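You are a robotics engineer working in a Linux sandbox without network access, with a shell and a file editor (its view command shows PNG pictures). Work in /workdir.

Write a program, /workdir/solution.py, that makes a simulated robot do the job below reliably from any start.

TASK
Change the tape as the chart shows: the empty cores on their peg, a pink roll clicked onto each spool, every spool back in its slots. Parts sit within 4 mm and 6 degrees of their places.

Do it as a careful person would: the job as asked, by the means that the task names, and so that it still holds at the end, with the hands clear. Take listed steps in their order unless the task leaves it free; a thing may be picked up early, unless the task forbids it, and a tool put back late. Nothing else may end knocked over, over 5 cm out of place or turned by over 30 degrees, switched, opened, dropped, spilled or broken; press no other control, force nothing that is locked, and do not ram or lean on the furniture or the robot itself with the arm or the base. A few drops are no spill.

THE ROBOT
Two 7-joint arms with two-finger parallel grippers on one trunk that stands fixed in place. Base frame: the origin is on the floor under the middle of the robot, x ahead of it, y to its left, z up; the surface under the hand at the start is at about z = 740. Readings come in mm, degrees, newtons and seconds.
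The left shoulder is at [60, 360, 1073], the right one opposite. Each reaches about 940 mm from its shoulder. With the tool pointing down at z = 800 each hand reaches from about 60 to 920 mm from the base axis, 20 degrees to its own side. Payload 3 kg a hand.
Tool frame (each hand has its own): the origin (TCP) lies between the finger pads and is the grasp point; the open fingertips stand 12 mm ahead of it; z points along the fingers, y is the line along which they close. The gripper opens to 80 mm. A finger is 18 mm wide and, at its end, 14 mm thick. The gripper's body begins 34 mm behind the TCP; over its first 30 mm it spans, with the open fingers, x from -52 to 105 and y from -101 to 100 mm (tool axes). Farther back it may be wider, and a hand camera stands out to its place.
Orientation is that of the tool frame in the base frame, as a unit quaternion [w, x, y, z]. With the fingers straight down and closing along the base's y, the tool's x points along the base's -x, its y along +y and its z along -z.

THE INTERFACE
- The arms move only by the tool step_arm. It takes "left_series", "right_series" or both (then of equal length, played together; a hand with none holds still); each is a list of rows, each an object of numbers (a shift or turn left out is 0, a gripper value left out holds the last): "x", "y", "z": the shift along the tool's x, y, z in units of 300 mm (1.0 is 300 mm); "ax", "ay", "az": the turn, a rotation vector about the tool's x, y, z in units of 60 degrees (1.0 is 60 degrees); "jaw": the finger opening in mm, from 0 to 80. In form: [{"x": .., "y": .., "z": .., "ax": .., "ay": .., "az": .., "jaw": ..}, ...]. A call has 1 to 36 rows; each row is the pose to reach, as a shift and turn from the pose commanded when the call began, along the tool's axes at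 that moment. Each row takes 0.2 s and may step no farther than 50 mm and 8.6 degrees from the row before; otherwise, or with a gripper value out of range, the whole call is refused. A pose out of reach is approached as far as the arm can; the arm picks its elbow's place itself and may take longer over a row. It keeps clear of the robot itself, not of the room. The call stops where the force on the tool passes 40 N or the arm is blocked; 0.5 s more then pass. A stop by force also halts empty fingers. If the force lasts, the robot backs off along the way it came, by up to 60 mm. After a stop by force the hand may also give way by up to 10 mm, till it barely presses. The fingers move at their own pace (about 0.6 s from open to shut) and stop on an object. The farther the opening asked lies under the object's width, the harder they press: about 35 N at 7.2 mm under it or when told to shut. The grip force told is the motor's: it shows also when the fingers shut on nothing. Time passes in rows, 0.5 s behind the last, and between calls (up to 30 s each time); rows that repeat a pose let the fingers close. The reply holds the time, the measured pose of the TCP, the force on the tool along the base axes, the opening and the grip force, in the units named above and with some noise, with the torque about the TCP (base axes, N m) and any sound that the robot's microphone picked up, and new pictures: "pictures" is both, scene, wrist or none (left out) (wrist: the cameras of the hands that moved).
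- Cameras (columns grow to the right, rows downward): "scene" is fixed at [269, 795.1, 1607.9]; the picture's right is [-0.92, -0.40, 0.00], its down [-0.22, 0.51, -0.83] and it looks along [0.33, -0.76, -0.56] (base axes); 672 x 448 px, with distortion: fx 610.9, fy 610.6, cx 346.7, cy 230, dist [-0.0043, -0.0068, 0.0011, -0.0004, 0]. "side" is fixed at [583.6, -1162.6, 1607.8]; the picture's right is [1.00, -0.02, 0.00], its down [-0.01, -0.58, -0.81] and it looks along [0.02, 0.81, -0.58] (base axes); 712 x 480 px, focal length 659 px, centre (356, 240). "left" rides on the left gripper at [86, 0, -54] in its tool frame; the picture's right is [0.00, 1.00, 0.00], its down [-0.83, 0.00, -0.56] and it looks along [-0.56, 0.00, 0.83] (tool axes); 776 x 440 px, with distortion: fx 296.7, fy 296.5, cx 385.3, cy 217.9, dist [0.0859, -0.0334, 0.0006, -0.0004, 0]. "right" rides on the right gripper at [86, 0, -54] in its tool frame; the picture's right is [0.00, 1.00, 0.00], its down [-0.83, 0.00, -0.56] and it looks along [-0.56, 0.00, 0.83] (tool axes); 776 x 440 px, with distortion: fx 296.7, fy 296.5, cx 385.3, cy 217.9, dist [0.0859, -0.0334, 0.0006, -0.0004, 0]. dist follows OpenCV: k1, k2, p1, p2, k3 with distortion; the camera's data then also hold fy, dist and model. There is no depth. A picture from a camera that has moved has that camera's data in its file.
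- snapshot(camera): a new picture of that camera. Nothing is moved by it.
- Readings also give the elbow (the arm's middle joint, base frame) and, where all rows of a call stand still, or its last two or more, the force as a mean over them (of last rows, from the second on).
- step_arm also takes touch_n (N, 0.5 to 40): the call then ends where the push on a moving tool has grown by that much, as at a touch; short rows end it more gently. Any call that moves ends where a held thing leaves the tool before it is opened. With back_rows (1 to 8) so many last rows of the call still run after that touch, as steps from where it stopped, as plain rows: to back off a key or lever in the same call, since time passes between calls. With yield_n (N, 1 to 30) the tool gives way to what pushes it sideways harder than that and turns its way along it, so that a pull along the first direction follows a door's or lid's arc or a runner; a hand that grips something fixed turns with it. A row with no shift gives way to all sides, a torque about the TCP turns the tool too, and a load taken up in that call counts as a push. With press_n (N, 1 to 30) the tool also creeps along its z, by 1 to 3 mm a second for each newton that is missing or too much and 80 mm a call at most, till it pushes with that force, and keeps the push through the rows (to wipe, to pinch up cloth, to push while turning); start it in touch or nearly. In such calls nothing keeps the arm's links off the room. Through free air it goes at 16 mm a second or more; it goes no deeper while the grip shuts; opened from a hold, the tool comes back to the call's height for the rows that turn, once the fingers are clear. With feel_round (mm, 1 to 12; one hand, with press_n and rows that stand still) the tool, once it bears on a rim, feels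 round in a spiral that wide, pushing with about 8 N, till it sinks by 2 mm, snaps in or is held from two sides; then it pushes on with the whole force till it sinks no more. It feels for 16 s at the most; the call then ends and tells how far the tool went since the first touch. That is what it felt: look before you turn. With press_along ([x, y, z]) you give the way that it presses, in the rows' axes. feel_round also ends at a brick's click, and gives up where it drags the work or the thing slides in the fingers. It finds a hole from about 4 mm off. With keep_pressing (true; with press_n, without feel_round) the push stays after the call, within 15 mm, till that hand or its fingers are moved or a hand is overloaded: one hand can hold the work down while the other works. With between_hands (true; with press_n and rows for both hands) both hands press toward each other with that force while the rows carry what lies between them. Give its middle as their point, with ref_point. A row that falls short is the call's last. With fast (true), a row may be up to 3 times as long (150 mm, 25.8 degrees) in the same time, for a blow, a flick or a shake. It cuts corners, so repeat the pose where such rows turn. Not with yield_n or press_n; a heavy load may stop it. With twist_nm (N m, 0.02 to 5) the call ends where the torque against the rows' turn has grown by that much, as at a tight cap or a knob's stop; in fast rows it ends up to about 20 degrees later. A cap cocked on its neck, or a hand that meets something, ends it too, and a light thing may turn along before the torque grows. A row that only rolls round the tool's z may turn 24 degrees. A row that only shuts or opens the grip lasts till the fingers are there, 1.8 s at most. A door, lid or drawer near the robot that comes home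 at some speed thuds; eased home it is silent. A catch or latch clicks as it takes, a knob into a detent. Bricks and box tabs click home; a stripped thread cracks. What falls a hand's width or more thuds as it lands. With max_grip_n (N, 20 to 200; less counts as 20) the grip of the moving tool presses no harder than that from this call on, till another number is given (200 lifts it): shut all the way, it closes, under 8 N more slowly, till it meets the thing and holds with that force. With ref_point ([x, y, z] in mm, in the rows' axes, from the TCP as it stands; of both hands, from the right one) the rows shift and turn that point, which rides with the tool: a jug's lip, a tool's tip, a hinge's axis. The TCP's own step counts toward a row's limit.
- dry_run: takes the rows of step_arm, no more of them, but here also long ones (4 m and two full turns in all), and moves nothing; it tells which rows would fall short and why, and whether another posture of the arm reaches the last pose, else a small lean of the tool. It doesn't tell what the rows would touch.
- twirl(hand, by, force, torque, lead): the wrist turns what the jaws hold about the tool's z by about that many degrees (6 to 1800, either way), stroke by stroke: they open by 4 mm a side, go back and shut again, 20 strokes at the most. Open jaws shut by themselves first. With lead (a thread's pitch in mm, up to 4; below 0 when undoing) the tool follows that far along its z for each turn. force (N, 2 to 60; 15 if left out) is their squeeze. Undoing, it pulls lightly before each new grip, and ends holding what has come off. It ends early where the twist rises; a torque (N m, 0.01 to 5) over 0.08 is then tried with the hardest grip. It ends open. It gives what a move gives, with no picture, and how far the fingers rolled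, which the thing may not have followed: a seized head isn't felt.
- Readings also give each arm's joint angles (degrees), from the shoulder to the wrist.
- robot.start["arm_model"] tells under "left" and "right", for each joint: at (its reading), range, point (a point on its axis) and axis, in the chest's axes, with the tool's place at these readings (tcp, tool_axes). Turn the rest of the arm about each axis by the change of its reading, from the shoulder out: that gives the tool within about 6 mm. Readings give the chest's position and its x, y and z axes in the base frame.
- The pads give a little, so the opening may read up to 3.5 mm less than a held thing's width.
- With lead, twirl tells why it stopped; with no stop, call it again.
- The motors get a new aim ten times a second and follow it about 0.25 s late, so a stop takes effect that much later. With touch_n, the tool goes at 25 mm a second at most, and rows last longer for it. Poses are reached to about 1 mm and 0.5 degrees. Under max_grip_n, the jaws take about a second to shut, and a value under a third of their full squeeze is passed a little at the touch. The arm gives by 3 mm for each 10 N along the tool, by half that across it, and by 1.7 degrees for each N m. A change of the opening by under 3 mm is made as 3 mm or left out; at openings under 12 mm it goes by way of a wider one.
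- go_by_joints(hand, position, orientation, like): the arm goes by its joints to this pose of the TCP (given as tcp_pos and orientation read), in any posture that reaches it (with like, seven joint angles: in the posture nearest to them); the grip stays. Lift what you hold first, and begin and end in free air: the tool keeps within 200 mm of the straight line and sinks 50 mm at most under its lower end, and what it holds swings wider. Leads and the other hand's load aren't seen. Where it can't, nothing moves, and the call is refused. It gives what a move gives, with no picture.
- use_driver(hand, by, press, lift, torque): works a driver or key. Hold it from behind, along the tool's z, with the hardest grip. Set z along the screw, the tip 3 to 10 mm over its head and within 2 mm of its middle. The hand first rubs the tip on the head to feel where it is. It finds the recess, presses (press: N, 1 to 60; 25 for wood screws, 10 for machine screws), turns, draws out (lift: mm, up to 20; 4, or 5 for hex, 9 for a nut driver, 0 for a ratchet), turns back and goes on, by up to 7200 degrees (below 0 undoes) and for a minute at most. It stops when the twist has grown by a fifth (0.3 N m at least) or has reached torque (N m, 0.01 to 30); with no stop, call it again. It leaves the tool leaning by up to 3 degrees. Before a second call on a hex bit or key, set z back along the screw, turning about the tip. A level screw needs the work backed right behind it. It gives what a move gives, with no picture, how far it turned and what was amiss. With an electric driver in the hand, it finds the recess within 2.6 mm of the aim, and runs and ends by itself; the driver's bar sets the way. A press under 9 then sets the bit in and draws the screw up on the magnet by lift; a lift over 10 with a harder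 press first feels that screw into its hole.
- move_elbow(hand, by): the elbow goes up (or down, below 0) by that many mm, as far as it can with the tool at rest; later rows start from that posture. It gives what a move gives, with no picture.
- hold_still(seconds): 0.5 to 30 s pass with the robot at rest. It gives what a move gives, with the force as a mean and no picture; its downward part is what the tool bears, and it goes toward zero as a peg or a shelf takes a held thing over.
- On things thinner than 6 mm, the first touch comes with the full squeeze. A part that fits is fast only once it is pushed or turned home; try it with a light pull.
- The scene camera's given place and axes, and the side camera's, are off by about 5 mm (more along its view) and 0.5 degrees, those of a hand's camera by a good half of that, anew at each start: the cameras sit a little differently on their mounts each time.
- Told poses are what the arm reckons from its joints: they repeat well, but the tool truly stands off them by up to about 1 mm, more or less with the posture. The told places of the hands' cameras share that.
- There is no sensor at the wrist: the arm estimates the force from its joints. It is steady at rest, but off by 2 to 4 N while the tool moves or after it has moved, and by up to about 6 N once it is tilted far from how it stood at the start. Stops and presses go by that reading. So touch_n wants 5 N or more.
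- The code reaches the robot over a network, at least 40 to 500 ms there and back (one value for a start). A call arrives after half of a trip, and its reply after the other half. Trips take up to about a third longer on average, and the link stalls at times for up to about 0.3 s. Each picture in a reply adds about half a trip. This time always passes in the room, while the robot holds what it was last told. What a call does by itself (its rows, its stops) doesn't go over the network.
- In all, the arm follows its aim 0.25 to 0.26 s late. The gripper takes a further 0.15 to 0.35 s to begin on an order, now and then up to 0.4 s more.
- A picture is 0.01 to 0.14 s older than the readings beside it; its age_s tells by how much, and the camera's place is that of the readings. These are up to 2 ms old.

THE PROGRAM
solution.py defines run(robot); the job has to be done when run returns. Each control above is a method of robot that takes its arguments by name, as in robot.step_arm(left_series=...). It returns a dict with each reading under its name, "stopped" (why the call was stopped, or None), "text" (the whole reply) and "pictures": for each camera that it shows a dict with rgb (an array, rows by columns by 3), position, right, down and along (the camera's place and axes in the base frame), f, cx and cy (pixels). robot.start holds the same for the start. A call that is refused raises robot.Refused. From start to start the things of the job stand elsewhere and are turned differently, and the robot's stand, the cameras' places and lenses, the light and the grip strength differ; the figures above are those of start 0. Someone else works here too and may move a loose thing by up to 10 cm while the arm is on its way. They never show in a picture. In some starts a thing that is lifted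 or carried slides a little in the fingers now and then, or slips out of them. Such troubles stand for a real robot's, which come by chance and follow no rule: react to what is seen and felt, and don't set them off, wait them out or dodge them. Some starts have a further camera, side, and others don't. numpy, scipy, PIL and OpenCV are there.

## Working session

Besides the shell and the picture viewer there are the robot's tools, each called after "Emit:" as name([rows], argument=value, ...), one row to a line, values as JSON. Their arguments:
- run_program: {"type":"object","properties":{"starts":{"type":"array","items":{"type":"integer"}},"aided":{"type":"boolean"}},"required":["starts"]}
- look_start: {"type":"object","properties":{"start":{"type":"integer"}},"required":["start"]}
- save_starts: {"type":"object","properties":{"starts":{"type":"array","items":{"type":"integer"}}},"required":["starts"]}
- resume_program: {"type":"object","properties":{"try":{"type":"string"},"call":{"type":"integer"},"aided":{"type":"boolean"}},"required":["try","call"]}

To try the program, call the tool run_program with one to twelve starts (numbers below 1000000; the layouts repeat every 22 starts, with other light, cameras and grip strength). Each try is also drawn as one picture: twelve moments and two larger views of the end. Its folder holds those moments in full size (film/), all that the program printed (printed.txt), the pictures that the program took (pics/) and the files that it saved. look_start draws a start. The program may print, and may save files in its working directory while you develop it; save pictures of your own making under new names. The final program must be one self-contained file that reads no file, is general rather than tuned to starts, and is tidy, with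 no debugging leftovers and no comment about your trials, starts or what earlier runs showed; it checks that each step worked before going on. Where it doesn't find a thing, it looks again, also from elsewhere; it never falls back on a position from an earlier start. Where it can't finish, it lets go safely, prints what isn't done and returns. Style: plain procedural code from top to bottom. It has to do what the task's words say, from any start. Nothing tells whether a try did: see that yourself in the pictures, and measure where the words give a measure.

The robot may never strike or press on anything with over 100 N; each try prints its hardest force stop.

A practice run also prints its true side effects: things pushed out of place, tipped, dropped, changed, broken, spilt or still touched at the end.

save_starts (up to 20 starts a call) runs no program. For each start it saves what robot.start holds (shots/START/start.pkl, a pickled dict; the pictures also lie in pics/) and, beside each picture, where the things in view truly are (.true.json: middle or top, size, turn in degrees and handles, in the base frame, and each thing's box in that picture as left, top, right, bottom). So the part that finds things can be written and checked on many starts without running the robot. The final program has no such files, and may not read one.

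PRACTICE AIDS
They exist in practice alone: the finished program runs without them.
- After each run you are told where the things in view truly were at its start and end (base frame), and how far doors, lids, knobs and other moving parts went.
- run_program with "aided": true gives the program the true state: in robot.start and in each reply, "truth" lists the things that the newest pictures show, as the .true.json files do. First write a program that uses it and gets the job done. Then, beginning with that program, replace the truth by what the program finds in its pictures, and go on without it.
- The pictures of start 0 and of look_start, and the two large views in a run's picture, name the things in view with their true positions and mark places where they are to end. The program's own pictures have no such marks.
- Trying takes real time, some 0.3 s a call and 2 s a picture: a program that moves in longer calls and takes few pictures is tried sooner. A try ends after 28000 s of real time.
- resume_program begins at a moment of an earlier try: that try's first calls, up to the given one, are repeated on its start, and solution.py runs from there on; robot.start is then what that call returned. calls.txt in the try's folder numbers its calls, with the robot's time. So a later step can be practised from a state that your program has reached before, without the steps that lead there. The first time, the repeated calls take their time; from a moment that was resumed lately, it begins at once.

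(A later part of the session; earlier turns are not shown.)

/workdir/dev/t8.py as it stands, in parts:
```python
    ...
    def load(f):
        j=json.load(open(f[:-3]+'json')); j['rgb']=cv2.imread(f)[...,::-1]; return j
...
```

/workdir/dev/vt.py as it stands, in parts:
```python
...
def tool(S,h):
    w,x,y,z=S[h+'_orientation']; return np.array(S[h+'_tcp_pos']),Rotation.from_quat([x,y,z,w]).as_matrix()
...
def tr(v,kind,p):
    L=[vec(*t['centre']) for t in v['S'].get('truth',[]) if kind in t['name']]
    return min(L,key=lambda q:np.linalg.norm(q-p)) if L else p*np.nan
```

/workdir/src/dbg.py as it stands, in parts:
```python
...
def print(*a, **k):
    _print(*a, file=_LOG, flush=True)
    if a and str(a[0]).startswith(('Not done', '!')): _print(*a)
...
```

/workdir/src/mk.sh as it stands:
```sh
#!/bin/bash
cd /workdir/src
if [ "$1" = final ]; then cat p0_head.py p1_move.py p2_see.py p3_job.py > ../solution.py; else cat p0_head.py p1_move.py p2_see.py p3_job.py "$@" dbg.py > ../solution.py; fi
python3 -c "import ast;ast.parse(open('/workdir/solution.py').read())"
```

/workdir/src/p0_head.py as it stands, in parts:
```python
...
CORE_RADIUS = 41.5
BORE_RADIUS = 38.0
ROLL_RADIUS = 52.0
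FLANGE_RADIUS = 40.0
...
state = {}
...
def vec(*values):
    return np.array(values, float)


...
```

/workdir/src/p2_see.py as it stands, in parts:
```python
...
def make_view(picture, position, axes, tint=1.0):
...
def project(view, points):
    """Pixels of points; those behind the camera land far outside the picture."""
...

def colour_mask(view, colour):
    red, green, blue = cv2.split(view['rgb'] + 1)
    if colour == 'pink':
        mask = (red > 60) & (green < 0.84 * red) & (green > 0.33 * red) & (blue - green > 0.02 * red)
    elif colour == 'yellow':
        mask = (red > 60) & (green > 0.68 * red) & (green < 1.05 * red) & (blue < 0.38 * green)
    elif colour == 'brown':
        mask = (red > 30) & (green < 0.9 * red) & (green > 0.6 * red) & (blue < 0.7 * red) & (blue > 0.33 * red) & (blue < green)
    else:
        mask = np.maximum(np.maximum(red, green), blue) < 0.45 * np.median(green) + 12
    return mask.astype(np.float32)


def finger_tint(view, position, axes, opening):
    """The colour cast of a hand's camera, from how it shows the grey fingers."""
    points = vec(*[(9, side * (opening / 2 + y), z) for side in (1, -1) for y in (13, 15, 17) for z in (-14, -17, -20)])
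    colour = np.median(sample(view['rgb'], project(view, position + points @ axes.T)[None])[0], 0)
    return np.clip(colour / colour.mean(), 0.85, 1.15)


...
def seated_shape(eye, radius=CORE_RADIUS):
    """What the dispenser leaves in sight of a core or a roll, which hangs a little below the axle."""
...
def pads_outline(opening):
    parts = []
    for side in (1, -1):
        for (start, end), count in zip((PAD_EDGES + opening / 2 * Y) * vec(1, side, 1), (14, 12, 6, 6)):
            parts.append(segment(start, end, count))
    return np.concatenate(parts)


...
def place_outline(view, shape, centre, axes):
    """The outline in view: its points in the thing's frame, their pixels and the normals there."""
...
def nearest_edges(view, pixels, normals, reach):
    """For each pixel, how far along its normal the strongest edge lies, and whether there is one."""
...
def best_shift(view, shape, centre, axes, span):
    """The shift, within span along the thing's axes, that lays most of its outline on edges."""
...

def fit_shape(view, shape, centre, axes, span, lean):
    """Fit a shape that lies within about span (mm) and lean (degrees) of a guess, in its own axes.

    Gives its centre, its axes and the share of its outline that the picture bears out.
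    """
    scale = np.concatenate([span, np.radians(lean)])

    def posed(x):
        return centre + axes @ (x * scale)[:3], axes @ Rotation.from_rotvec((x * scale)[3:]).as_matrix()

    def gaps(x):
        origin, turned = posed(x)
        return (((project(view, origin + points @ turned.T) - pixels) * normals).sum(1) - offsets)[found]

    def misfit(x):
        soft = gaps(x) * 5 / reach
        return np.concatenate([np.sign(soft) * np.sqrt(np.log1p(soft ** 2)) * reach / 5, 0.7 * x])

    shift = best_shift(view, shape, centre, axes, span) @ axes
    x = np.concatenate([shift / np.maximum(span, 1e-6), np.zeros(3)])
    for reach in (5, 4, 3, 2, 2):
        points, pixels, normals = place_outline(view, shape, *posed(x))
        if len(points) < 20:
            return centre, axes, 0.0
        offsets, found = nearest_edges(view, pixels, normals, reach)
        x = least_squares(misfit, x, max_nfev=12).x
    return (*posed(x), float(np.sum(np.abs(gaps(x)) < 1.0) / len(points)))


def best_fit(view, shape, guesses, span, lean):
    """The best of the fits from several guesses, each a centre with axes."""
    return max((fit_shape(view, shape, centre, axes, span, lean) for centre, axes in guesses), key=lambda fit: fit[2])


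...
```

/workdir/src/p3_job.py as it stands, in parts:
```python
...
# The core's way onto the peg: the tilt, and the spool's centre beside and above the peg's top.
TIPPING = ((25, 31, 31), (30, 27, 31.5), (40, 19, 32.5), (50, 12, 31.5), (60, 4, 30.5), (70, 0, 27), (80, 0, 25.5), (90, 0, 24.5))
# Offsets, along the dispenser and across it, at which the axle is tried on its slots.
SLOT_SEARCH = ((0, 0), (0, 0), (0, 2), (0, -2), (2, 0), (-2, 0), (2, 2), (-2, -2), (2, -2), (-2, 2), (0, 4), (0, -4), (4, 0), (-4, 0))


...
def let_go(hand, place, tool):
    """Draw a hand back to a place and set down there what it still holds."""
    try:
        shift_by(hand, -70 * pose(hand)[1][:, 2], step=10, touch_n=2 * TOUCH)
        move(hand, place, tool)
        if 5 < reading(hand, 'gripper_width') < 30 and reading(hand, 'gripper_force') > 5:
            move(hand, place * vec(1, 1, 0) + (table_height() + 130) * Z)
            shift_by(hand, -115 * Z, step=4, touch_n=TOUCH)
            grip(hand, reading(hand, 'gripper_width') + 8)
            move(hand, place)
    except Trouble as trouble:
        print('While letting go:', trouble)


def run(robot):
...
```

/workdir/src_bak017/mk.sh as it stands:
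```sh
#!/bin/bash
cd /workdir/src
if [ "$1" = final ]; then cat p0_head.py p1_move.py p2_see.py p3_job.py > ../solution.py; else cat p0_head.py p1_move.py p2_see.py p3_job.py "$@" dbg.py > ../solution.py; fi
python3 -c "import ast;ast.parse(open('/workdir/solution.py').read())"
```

View /tmp/m.png

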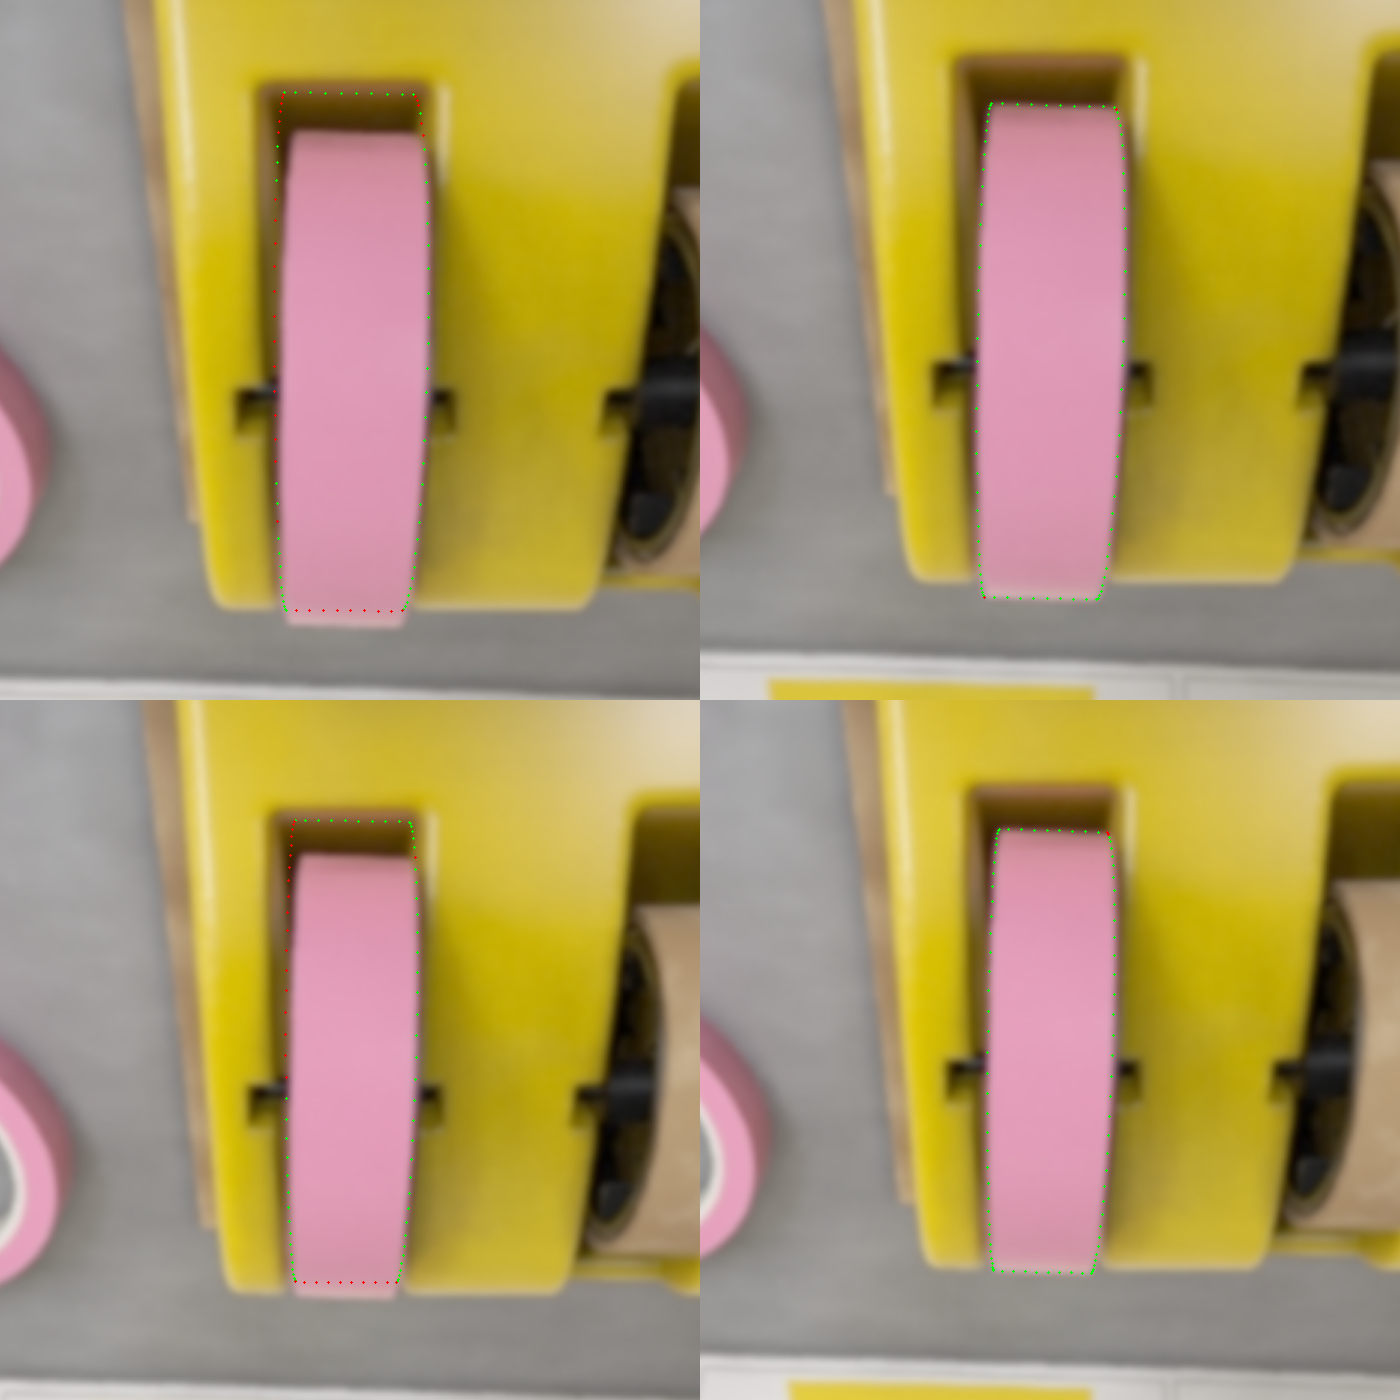

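```bash
cd /workdir; cp -r src src_bak028; python3 - <<'E'
p='src/p2_see.py'; s=open(p).read()
a=s.index("def fit_shape("); b=s.index("def best_fit(")
new='''def refine(view, shape, centre, axes, scale, x):
    """Draw an outline onto the nearest edges. x is its shift and turn from the given pose, in units of scale."""

    def posed(x):
        return centre + axes @ (x * scale)[:3], axes @ Rotation.from_rotvec((x * scale)[3:]).as_matrix()

    def gaps(x):
        origin, turned = posed(x)
        return (((project(view, origin + points @ turned.T) - pixels) * normals).sum(1) - offsets)[found]

    def misfit(x):
        soft = gaps(x) * 5 / reach
        return np.concatenate([np.sign(soft) * np.sqrt(np.log1p(soft ** 2)) * reach / 5, 0.7 * x])

    for reach in (5, 4, 3, 2, 2):
        points, pixels, normals = place_outline(view, shape, *posed(x))
        if len(points) < 20:
            return centre, axes, 0.0
        offsets, found = nearest_edges(view, pixels, normals, reach)
        x = least_squares(misfit, x, max_nfev=12).x
    return (*posed(x), float(np.sum(np.abs(gaps(x)) < 1.0) / len(points)))


def fit_shape(view, shape, centre, axes, span, lean):
    """Fit a shape that lies within about span (mm) and lean (degrees) of a guess, in its own axes.

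    Gives its centre, its axes and the share of its outline that the picture bears out.
    """
    scale = np.concatenate([span, np.radians(lean)])
    shift = best_shift(view, shape, centre, axes, span) @ axes / np.maximum(span, 1e-6)
    shifted, unshifted = (refine(view, shape, centre, axes, scale, vec(*start, 0, 0, 0)) for start in (shift, (0, 0, 0)))
    return unshifted if unshifted[2] > shifted[2] + 0.05 else shifted


'''
open(p,'w').write(s[:a]+new+s[b:])
E
cat > /tmp/t2.py <<'E'
import sys; sys.path.insert(0,'/workdir/dev')
from vt import *
import os
from multiprocessing import Pool
def one(run):
    D=f'/workdir/runs/{run}'; out=[]; n=0; T=0
    if not os.path.exists(D+'/fits.pkl'): return out,0,0
    V={}
    for f in pickle.load(open(D+'/fits.pkl','rb')):
        g=glob.glob(f'{D}/v%03d_?.pkl'%f['n'])[0]; h='left' if g.endswith('l.pkl') else 'right'
        if g not in V:
            d=pickle.load(open(g,'rb')); t,R=tool(d['S'],h); m=d['mount']; V={g:make_view(d['pic'],t+R@m[0],R@m[1],d['state']['tint'][h])}; V[g]['S']=d['S']
        v=V[g]
        if f['shape']=='<lambda>':
            if 'calibrate' in f['who']: o=pads_outline(v['S'][h+'_gripper_width']); sh=lambda e:o
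            else: sh=lambda e: seated_shape(e,ROLL_RADIUS)
        else: sh=globals()[f['shape']]
        t0=time.time(); r=fit_shape(v,sh,f['c'],f['a'],f['span'],f['lean']); T+=time.time()-t0; n+=1
        if np.abs(r[0]-f['r'][0]).max()>0.8 and r[2]>0.4:
            k='roll' if 'roll' in f['shape'] or 'lambda' in f['shape'] else 'spool'
            try: e=tr(v,k,r[0])
            except Exception: e=r[0]*np.nan
            out.append('%s v%d %s %s old %s %.2f new %s %.2f'%(run[-9:],f['n'],f['who'][-30:],f['shape'][:10],np.round(f['r'][0]-e,1),f['r'][2],np.round(r[0]-e,1),r[2]))
    return out,n,T
runs=[os.path.basename(d) for d in sorted(glob.glob('/workdir/runs/02[58]_*'))]
with Pool(4) as P: R=P.map(one,runs)
for o,n,T in R:
    for l in o: print(l)
print(sum(r[1] for r in R),sum(r[2] for r in R))
E
nproc; cd dev; OMP_NUM_THREADS=1 timeout 570 python3 /tmp/t2.py | cut -c1-170 | tail -60
```

```text
2
_start202 v46 press_home/best_fit roll_shape old [ 2.9  8.9 -2.9] 0.40 new [ 0.1  0.7 -0.4] 0.87
_start202 v58 find_rolls/rolls_in/best_fit roll_shape old [-17.8   5.2  24.2] 0.39 new [-20.8   2.3  22.3] 0.45
_start202 v58 find_rolls/rolls_in/best_fit roll_shape old [-4.5  0.9  5.8] 0.45 new [-0.5  1.1  0.7] 0.59
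_start202 v58 find_rolls/rolls_in/best_fit roll_shape old [-7.   3.8  3.1] 0.46 new [-4.5  2.4  2.8] 0.51
_start203 v13 find_rolls/rolls_in/best_fit roll_shape old [-10.3   2.3  10.7] 0.55 new [-3.3  0.5  2. ] 0.67
_start203 v13 find_rolls/rolls_in/best_fit roll_shape old [-10.4  -3.9   4.1] 0.42 new [-3.2  0.5  2. ] 0.68
_start203 v13 find_rolls/rolls_in/best_fit roll_shape old [-20.5   2.1  14.1] 0.43 new [-18.8   2.4  16.8] 0.56
_start203 v13 find_rolls/rolls_in/best_fit roll_shape old [-24.9  -7.8   6.8] 0.36 new [-18.1   2.4  16.4] 0.55
_start203 v22 press_home/best_fit roll_shape old [ 2.9 11.5 -3.3] 0.41 new [-0.4  1.  -0.2] 0.92
_start203 v34 find_rolls/rolls_in/best_fit roll_shape old [-17.2   1.6  12.1] 0.38 new [-19.3   2.1  17.5] 0.57
_start203 v34 find_rolls/rolls_in/best_fit roll_shape old [-30.1   0.4   9.6] 0.37 new [-18.7   1.1   9.4] 0.46
_start203 v34 find_rolls/rolls_in/best_fit roll_shape old [-23.1  -8.4   7.7] 0.34 new [-17.3   2.1  16.4] 0.53
_start203 v43 press_home/best_fit roll_shape old [ 5.1 11.8 -4.6] 0.39 new [ 0.7  0.1 -0.9] 0.91
_start203 v55 find_rolls/rolls_in/best_fit roll_shape old [-10.2  -4.8   4.3] 0.38 new [-2.7 -0.2  2.1] 0.67
_start203 v55 find_rolls/rolls_in/best_fit roll_shape old [-12.1  -0.7   9.8] 0.36 new [-19.8   1.8  17.9] 0.56
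_start203 v55 find_rolls/rolls_in/best_fit roll_shape old [-33.   -0.5  11.6] 0.37 new [-11.5  -0.    4.3] 0.50
_start204 v22 press_home/best_fit roll_shape old [ 3.8 10.8 -2.5] 0.40 new [0.4 0.5 0.8] 0.87
_start204 v43 press_home/best_fit roll_shape old [ 4.1  9.6 -2.1] 0.36 new [ 0.5 -0.2  1. ] 0.88
_start204 v64 press_home/best_fit roll_shape old [ 3.6  8.2 -1.7] 0.38 new [0.6 0.3 1.2] 0.84
_start205 v22 press_home/best_fit roll_shape old [ 4.3  9.2 -2.8] 0.42 new [ 1.   0.3 -0.2] 0.87
_start205 v25 put_back <lambda> old [ 0.7 -0.4  3.6] 0.80 new [ 0.6 -0.1  1.1] 0.99
_start205 v43 press_home/best_fit roll_shape old [ 4.6 10.5 -3.5] 0.39 new [ 1.2  0.2 -0.3] 0.82
_start205 v64 press_home/best_fit roll_shape old [ 3.4  8.8 -2.9] 0.42 new [ 0.2 -0.1 -0.1] 0.91
_start207 v22 press_home/best_fit roll_shape old [ 4.4 11.8 -3.8] 0.41 new [ 0.3  0.3 -0.2] 0.90
_start207 v22 press_home/best_fit roll_shape old [ 1.4  3.7 -1.1] 0.52 new [ 0.3  0.3 -0.2] 0.91
_start207 v43 press_home/best_fit roll_shape old [ 3.4 11.  -3.8] 0.44 new [ 0.1  0.5 -0.5] 0.90
_start207 v64 press_home/best_fit roll_shape old [ 3.9 11.1 -3.7] 0.37 new [-0.  -0.  -0.1] 0.92
_start208 v25 press_home/best_fit roll_shape old [ 4.3  8.6 -2.9] 0.44 new [ 1.3  0.  -0.1] 0.93
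_start208 v67 press_home/best_fit roll_shape old [ 4.1  9.4 -3.3] 0.40 new [ 1.  -0.2 -0.2] 0.92
_start209 v13 find_rolls/rolls_in/best_fit roll_shape old [-3.7 -3.   6.5] 0.55 new [-0.5 -2.  -1.4] 0.62
_start209 v13 find_rolls/rolls_in/best_fit roll_shape old [-4.1 -2.8  6.8] 0.54 new [-0.6 -2.  -1.3] 0.62
_start209 v13 find_rolls/rolls_in/best_fit roll_shape old [-4.1 -2.7  0.5] 0.54 new [-0.7 -1.9 -1.3] 0.61
_start209 v34 find_rolls/rolls_in/best_fit roll_shape old [-3.8 -2.9  6.5] 0.53 new [-1.1 -2.  -0.7] 0.62
_start209 v34 find_rolls/rolls_in/best_fit roll_shape old [-20.2   0.1  12.6] 0.37 new [-4.7 -2.9  0.7] 0.53
_start209 v38 find_rolls/rolls_in/best_fit roll_shape old [-19.1  -2.9  17.3] 0.45 new [-16.1  -8.2  18.6] 0.54
_start209 v38 find_rolls/rolls_in/best_fit roll_shape old [-3.2 -3.1  6.6] 0.55 new [-0.5 -2.1 -0.5] 0.62
_start209 v38 find_rolls/rolls_in/best_fit roll_shape old [-9.5 -2.1 13.9] 0.37 new [-10.5  -3.4   8.9] 0.43
_start210 v22 press_home/best_fit roll_shape old [ 3.7  8.1 -2.7] 0.42 new [ 1.2  1.  -0.5] 0.60
_start210 v43 press_home/best_fit roll_shape old [ 4.2 10.9 -2.9] 0.39 new [0.9 1.  0.3] 0.92
_start210 v64 press_home/best_fit roll_shape old [ 2.9  8.  -2.5] 0.45 new [ 0.3  0.2 -0.1] 0.91
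_start211 v22 press_home/best_fit roll_shape old [ 5.2 10.8 -3.4] 0.40 new [ 1.9  0.  -0.2] 0.93
_start211 v43 press_home/best_fit roll_shape old [ 5.8 10.9 -2.7] 0.40 new [ 1.9 -0.   0.5] 0.91
_start211 v64 press_home/best_fit roll_shape old [ 4.5  9.1 -2.7] 0.41 new [ 1.6 -0.4  0.2] 0.94
_start301 v13 find_rolls/rolls_in/best_fit roll_shape old [-3.1 -2.1 12.7] 0.35 new [0.9 0.8 2.2] 0.60
_start301 v13 find_rolls/rolls_in/best_fit roll_shape old [-2.9  0.9  0.7] 0.46 new [1.4 0.9 1.6] 0.60
_start301 v35 find_rolls/rolls_in/best_fit roll_shape old [-6.7 -1.8  9.7] 0.49 new [-3.7 -0.5  6.5] 0.57
_start301 v35 find_rolls/rolls_in/best_fit roll_shape old [-5.4 -0.1  6.4] 0.36 new [0.8 1.1 1.9] 0.61
_start301 v35 find_rolls/rolls_in/best_fit roll_shape old [-3.3  1.8  0.4] 0.49 new [1.2 1.1 1.4] 0.59
_start301 v38 find_rolls/rolls_in/best_fit roll_shape old [-1.9  1.2  2.5] 0.55 new [1.3 1.7 1.2] 0.61
_start301 v38 find_rolls/rolls_in/best_fit roll_shape old [-4.1  0.1  4.1] 0.43 new [1.  1.6 1.5] 0.60
_start301 v60 find_rolls/rolls_in/best_fit roll_shape old [-5.2  0.1  6. ] 0.39 new [0.8 1.2 1.8] 0.61
_start301 v60 find_rolls/rolls_in/best_fit roll_shape old [-2.7  0.8  3.3] 0.44 new [1.4 1.3 1.2] 0.61
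_start303 v23 fit_roll/press_home/best_fit roll_shape old [1.  4.8 0.1] 0.48 new [0.  1.4 1.1] 0.91
_start307 v4 ispenser/dispenser_in/best_fit three_core old [ 2.8 -1.1  2. ] 0.45 new [ 0.3 -0.3  0.2] 0.80
_start308 v26 put_back <lambda> old [-7.3 -1.2  5.1] 0.63 new [ 0.1 -0.5  1.2] 0.98
_start308 v27 put_back <lambda> old [-7.4 -0.6  7.8] 0.67 new [ 0.4 -0.5  1.4] 0.99
_start308 v28 put_back <lambda> old [-7.  -0.5  5.4] 0.67 new [ 0.3 -0.4  1.5] 0.98
_start309 v13 find_rolls/rolls_in/best_fit roll_shape old [-15.   -6.6  20.6] 0.44 new [-1.6  0.6  2.8] 0.65
_start309 v13 find_rolls/rolls_in/best_fit roll_shape old [-5.6 -0.4 11.6] 0.34 new [0.1 1.1 1.1] 0.64
2547 1462.6404645442963
```

```bash
cd /workdir; grep -h "left the tool" runs/*/log.txt runs/*/printed.txt 2>/dev/null | cut -c1-110 | sed 's/ q \[.*//' | awk '{print $3,$4,$5,$6,$7,$8}' | sort | uniq -c | sort -rn | head -30; ls runs | wc -l; ls runs/*/log.txt | wc -l
```

```text
      4 the right hand was stopped: stopped
      4 right hand was stopped: stopped in
      1 r slide_roll_on/move [ 650.4 -209.7 1045.3]
      1 r slide_roll_on/move [ 649.3 -209.2 1045.2]
      1 r roll_onto_spool/slide_roll_on/move [ 619.5 -213.9 946.3]
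      1 r pick_roll/shift_by/move [ 772. -377.5 839.7]
      1 r pick_roll/shift_by/move [ 736. -344. 800.8]
      1 r pick_roll/shift_by/move [ 694. -235.9 823.
      1 r pick_roll/shift_by/move [ 688.1 -355.8 818.7]
      1 r pick_roll/shift_by/move [ 580.6 -274.6 879.5]
      1 r pick_roll/shift_by/move [ 553.9 -306.8 817.4]
      1 r pick_roll/shift_by/move [ 545.1 -369. 832.6]
      1 r pick_roll/shift_by/move [ 537.8 -213.8 874.1]
      1 r pick_roll/shift_by/move [ 517.8 -235.4 846.2]
      1 r lift_out/shift_by/move [712.1 28.4 903.1] F
      1 r lift_out/shift_by/move [709.1 79.4 905.3] F
      1 r lift_out/shift_by/move [708.2 78.9 908.3] F
      1 r lift_out/shift_by/move [708.1 79.8 911.2] F
      1 r lift_out/shift_by/move [707.9 79.3 914.5] F
      1 r lift_out/shift_by/move [707.8 1.7 920.6] F
      1 r lift_out/shift_by/move [707.2 -76.4 929. ]
      1 r lift_out/shift_by/move [706.9 80.1 921.3] F
      1 r lift_out/shift_by/move [706.9 1.4 906.5] F
      1 r fetch_roll/slide_roll_on/move [ 650.2 -166.7 1012.1]
      1 r fetch_roll/slide_roll_on/move [ 581.6 -215. 861.9]
      1 [ 625.9 -76.6 1019.1] err [
76
47
```

```bash
cd /workdir; src/mk.sh final; python3 - <<'E'
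import ast,re
s=open('solution.py').read(); t=ast.parse(s)
names=[n.name for n in t.body if isinstance(n,(ast.FunctionDef,ast.ClassDef))]+[x.id for n in t.body if isinstance(n,ast.Assign) for tg in n.targets for x in ast.walk(tg) if isinstance(x,ast.Name)]
used=[n.id for n in ast.walk(t) if isinstance(n,ast.Name) and isinstance(n.ctx,ast.Load)]
print('unused',[n for n in names if n not in used]); print(len(s.split('\n')),'lines; longest',max(map(len,s.split('\n'))))
print([l for l in s.split('\n') if re.search('truth|open\(|pickle|print',l)])
E
grep -n "colour_mask\|colour_share\|plan_view(" solution.py | grep -o "'[a-z]*'" | sort | uniq -c; grep -n "wheel_shape(\|RIGHT_LEVEL =\|UPRIGHT =" solution.py
```

```text
unused ['run', 'BORE_RADIUS']
999 lines; longest 134
["        print('While letting go:', trouble)", "        print('Not done: the tape of %d of the 3 spools is not changed, as %s.' % (3 - done, trouble))"]
      6 'brown'
      2 'pink'
      2 'yellow'
88:RIGHT_LEVEL = frame(Y, Z)
89:UPRIGHT = frame(Y, Z)
294:def wheel_shape(eye, radius, inner):
305:    return wheel_shape(eye, ROLL_RADIUS, (CORE_RADIUS,))
315:    outline = wheel_shape(eye + Y, radius, ())<stdin>:6: SyntaxWarning: invalid escape sequence '\('
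```

```bash
cd /workdir; python3 - <<'E'
p='src/p0_head.py'; s=open(p).read()
s=s.replace("BORE_RADIUS = 38.0\n","")
open(p,'w').write(s)
p='src/p2_see.py'; s=open(p).read()
a=s.index("def colour_mask("); b=s.index("def finger_tint(")
new='''def colour_mask(view, colour):
    red, green, blue = cv2.split(view['rgb'] + 1)
    if colour == 'pink':
        mask = (red > 60) & (green < 0.84 * red) & (green > 0.33 * red) & (blue - green > 0.02 * red)
    elif colour == 'yellow':
        mask = (red > 60) & (green > 0.68 * red) & (green < 1.05 * red) & (blue < 0.38 * green)
    else:  # the brown of the card cores
        mask = ((red > 30) & (green < 0.9 * red) & (green > 0.6 * red)
                & (blue < 0.7 * red) & (blue > 0.33 * red) & (blue < green))
    return mask.astype(np.float32)


'''
open(p,'w').write(s[:a]+new+s[b:])
p='src/p3_job.py'; s=open(p).read()
s=s.replace("    except Trouble as trouble:\n        print('While letting go:'","    except (Trouble, state['robot'].Refused) as trouble:\n        print('While letting go:'")
s=s.replace("""TIPPING = ((25, 31, 31), (30, 27, 31.5), (40, 19, 32.5), (50, 12, 31.5), (60, 4, 30.5), (70, 0, 27), (80, 0, 25.5), (90, 0, 24.5))""","""TIPPING = ((25, 31, 31), (30, 27, 31.5), (40, 19, 32.5), (50, 12, 31.5),
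           (60, 4, 30.5), (70, 0, 27), (80, 0, 25.5), (90, 0, 24.5))""")
s=s.replace("""SLOT_SEARCH = ((0, 0), (0, 0), (0, 2), (0, -2), (2, 0), (-2, 0), (2, 2), (-2, -2), (2, -2), (-2, 2), (0, 4), (0, -4), (4, 0), (-4, 0))""","""SLOT_SEARCH = ((0, 0), (0, 0), (0, 2), (0, -2), (2, 0), (-2, 0), (2, 2),
               (-2, -2), (2, -2), (-2, 2), (0, 4), (0, -4), (4, 0), (-4, 0))""")
open(p,'w').write(s)
E
src/mk.sh final; awk 'length>125' solution.py; cp solution.py /workdir/final_a.py
```

```text
        centre, axes, support = max((centre, axes, support), best_fit(view, seated_shape, guesses, vec(10, 4, 5), vec(5, 5, 0)),
        gaps.append(np.maximum(np.abs(np.hypot(local[:, 0], local[:, 1]) - WALL_RADIUS) - 7, np.abs(local[:, 2]) - HALF_WIDTH))
```

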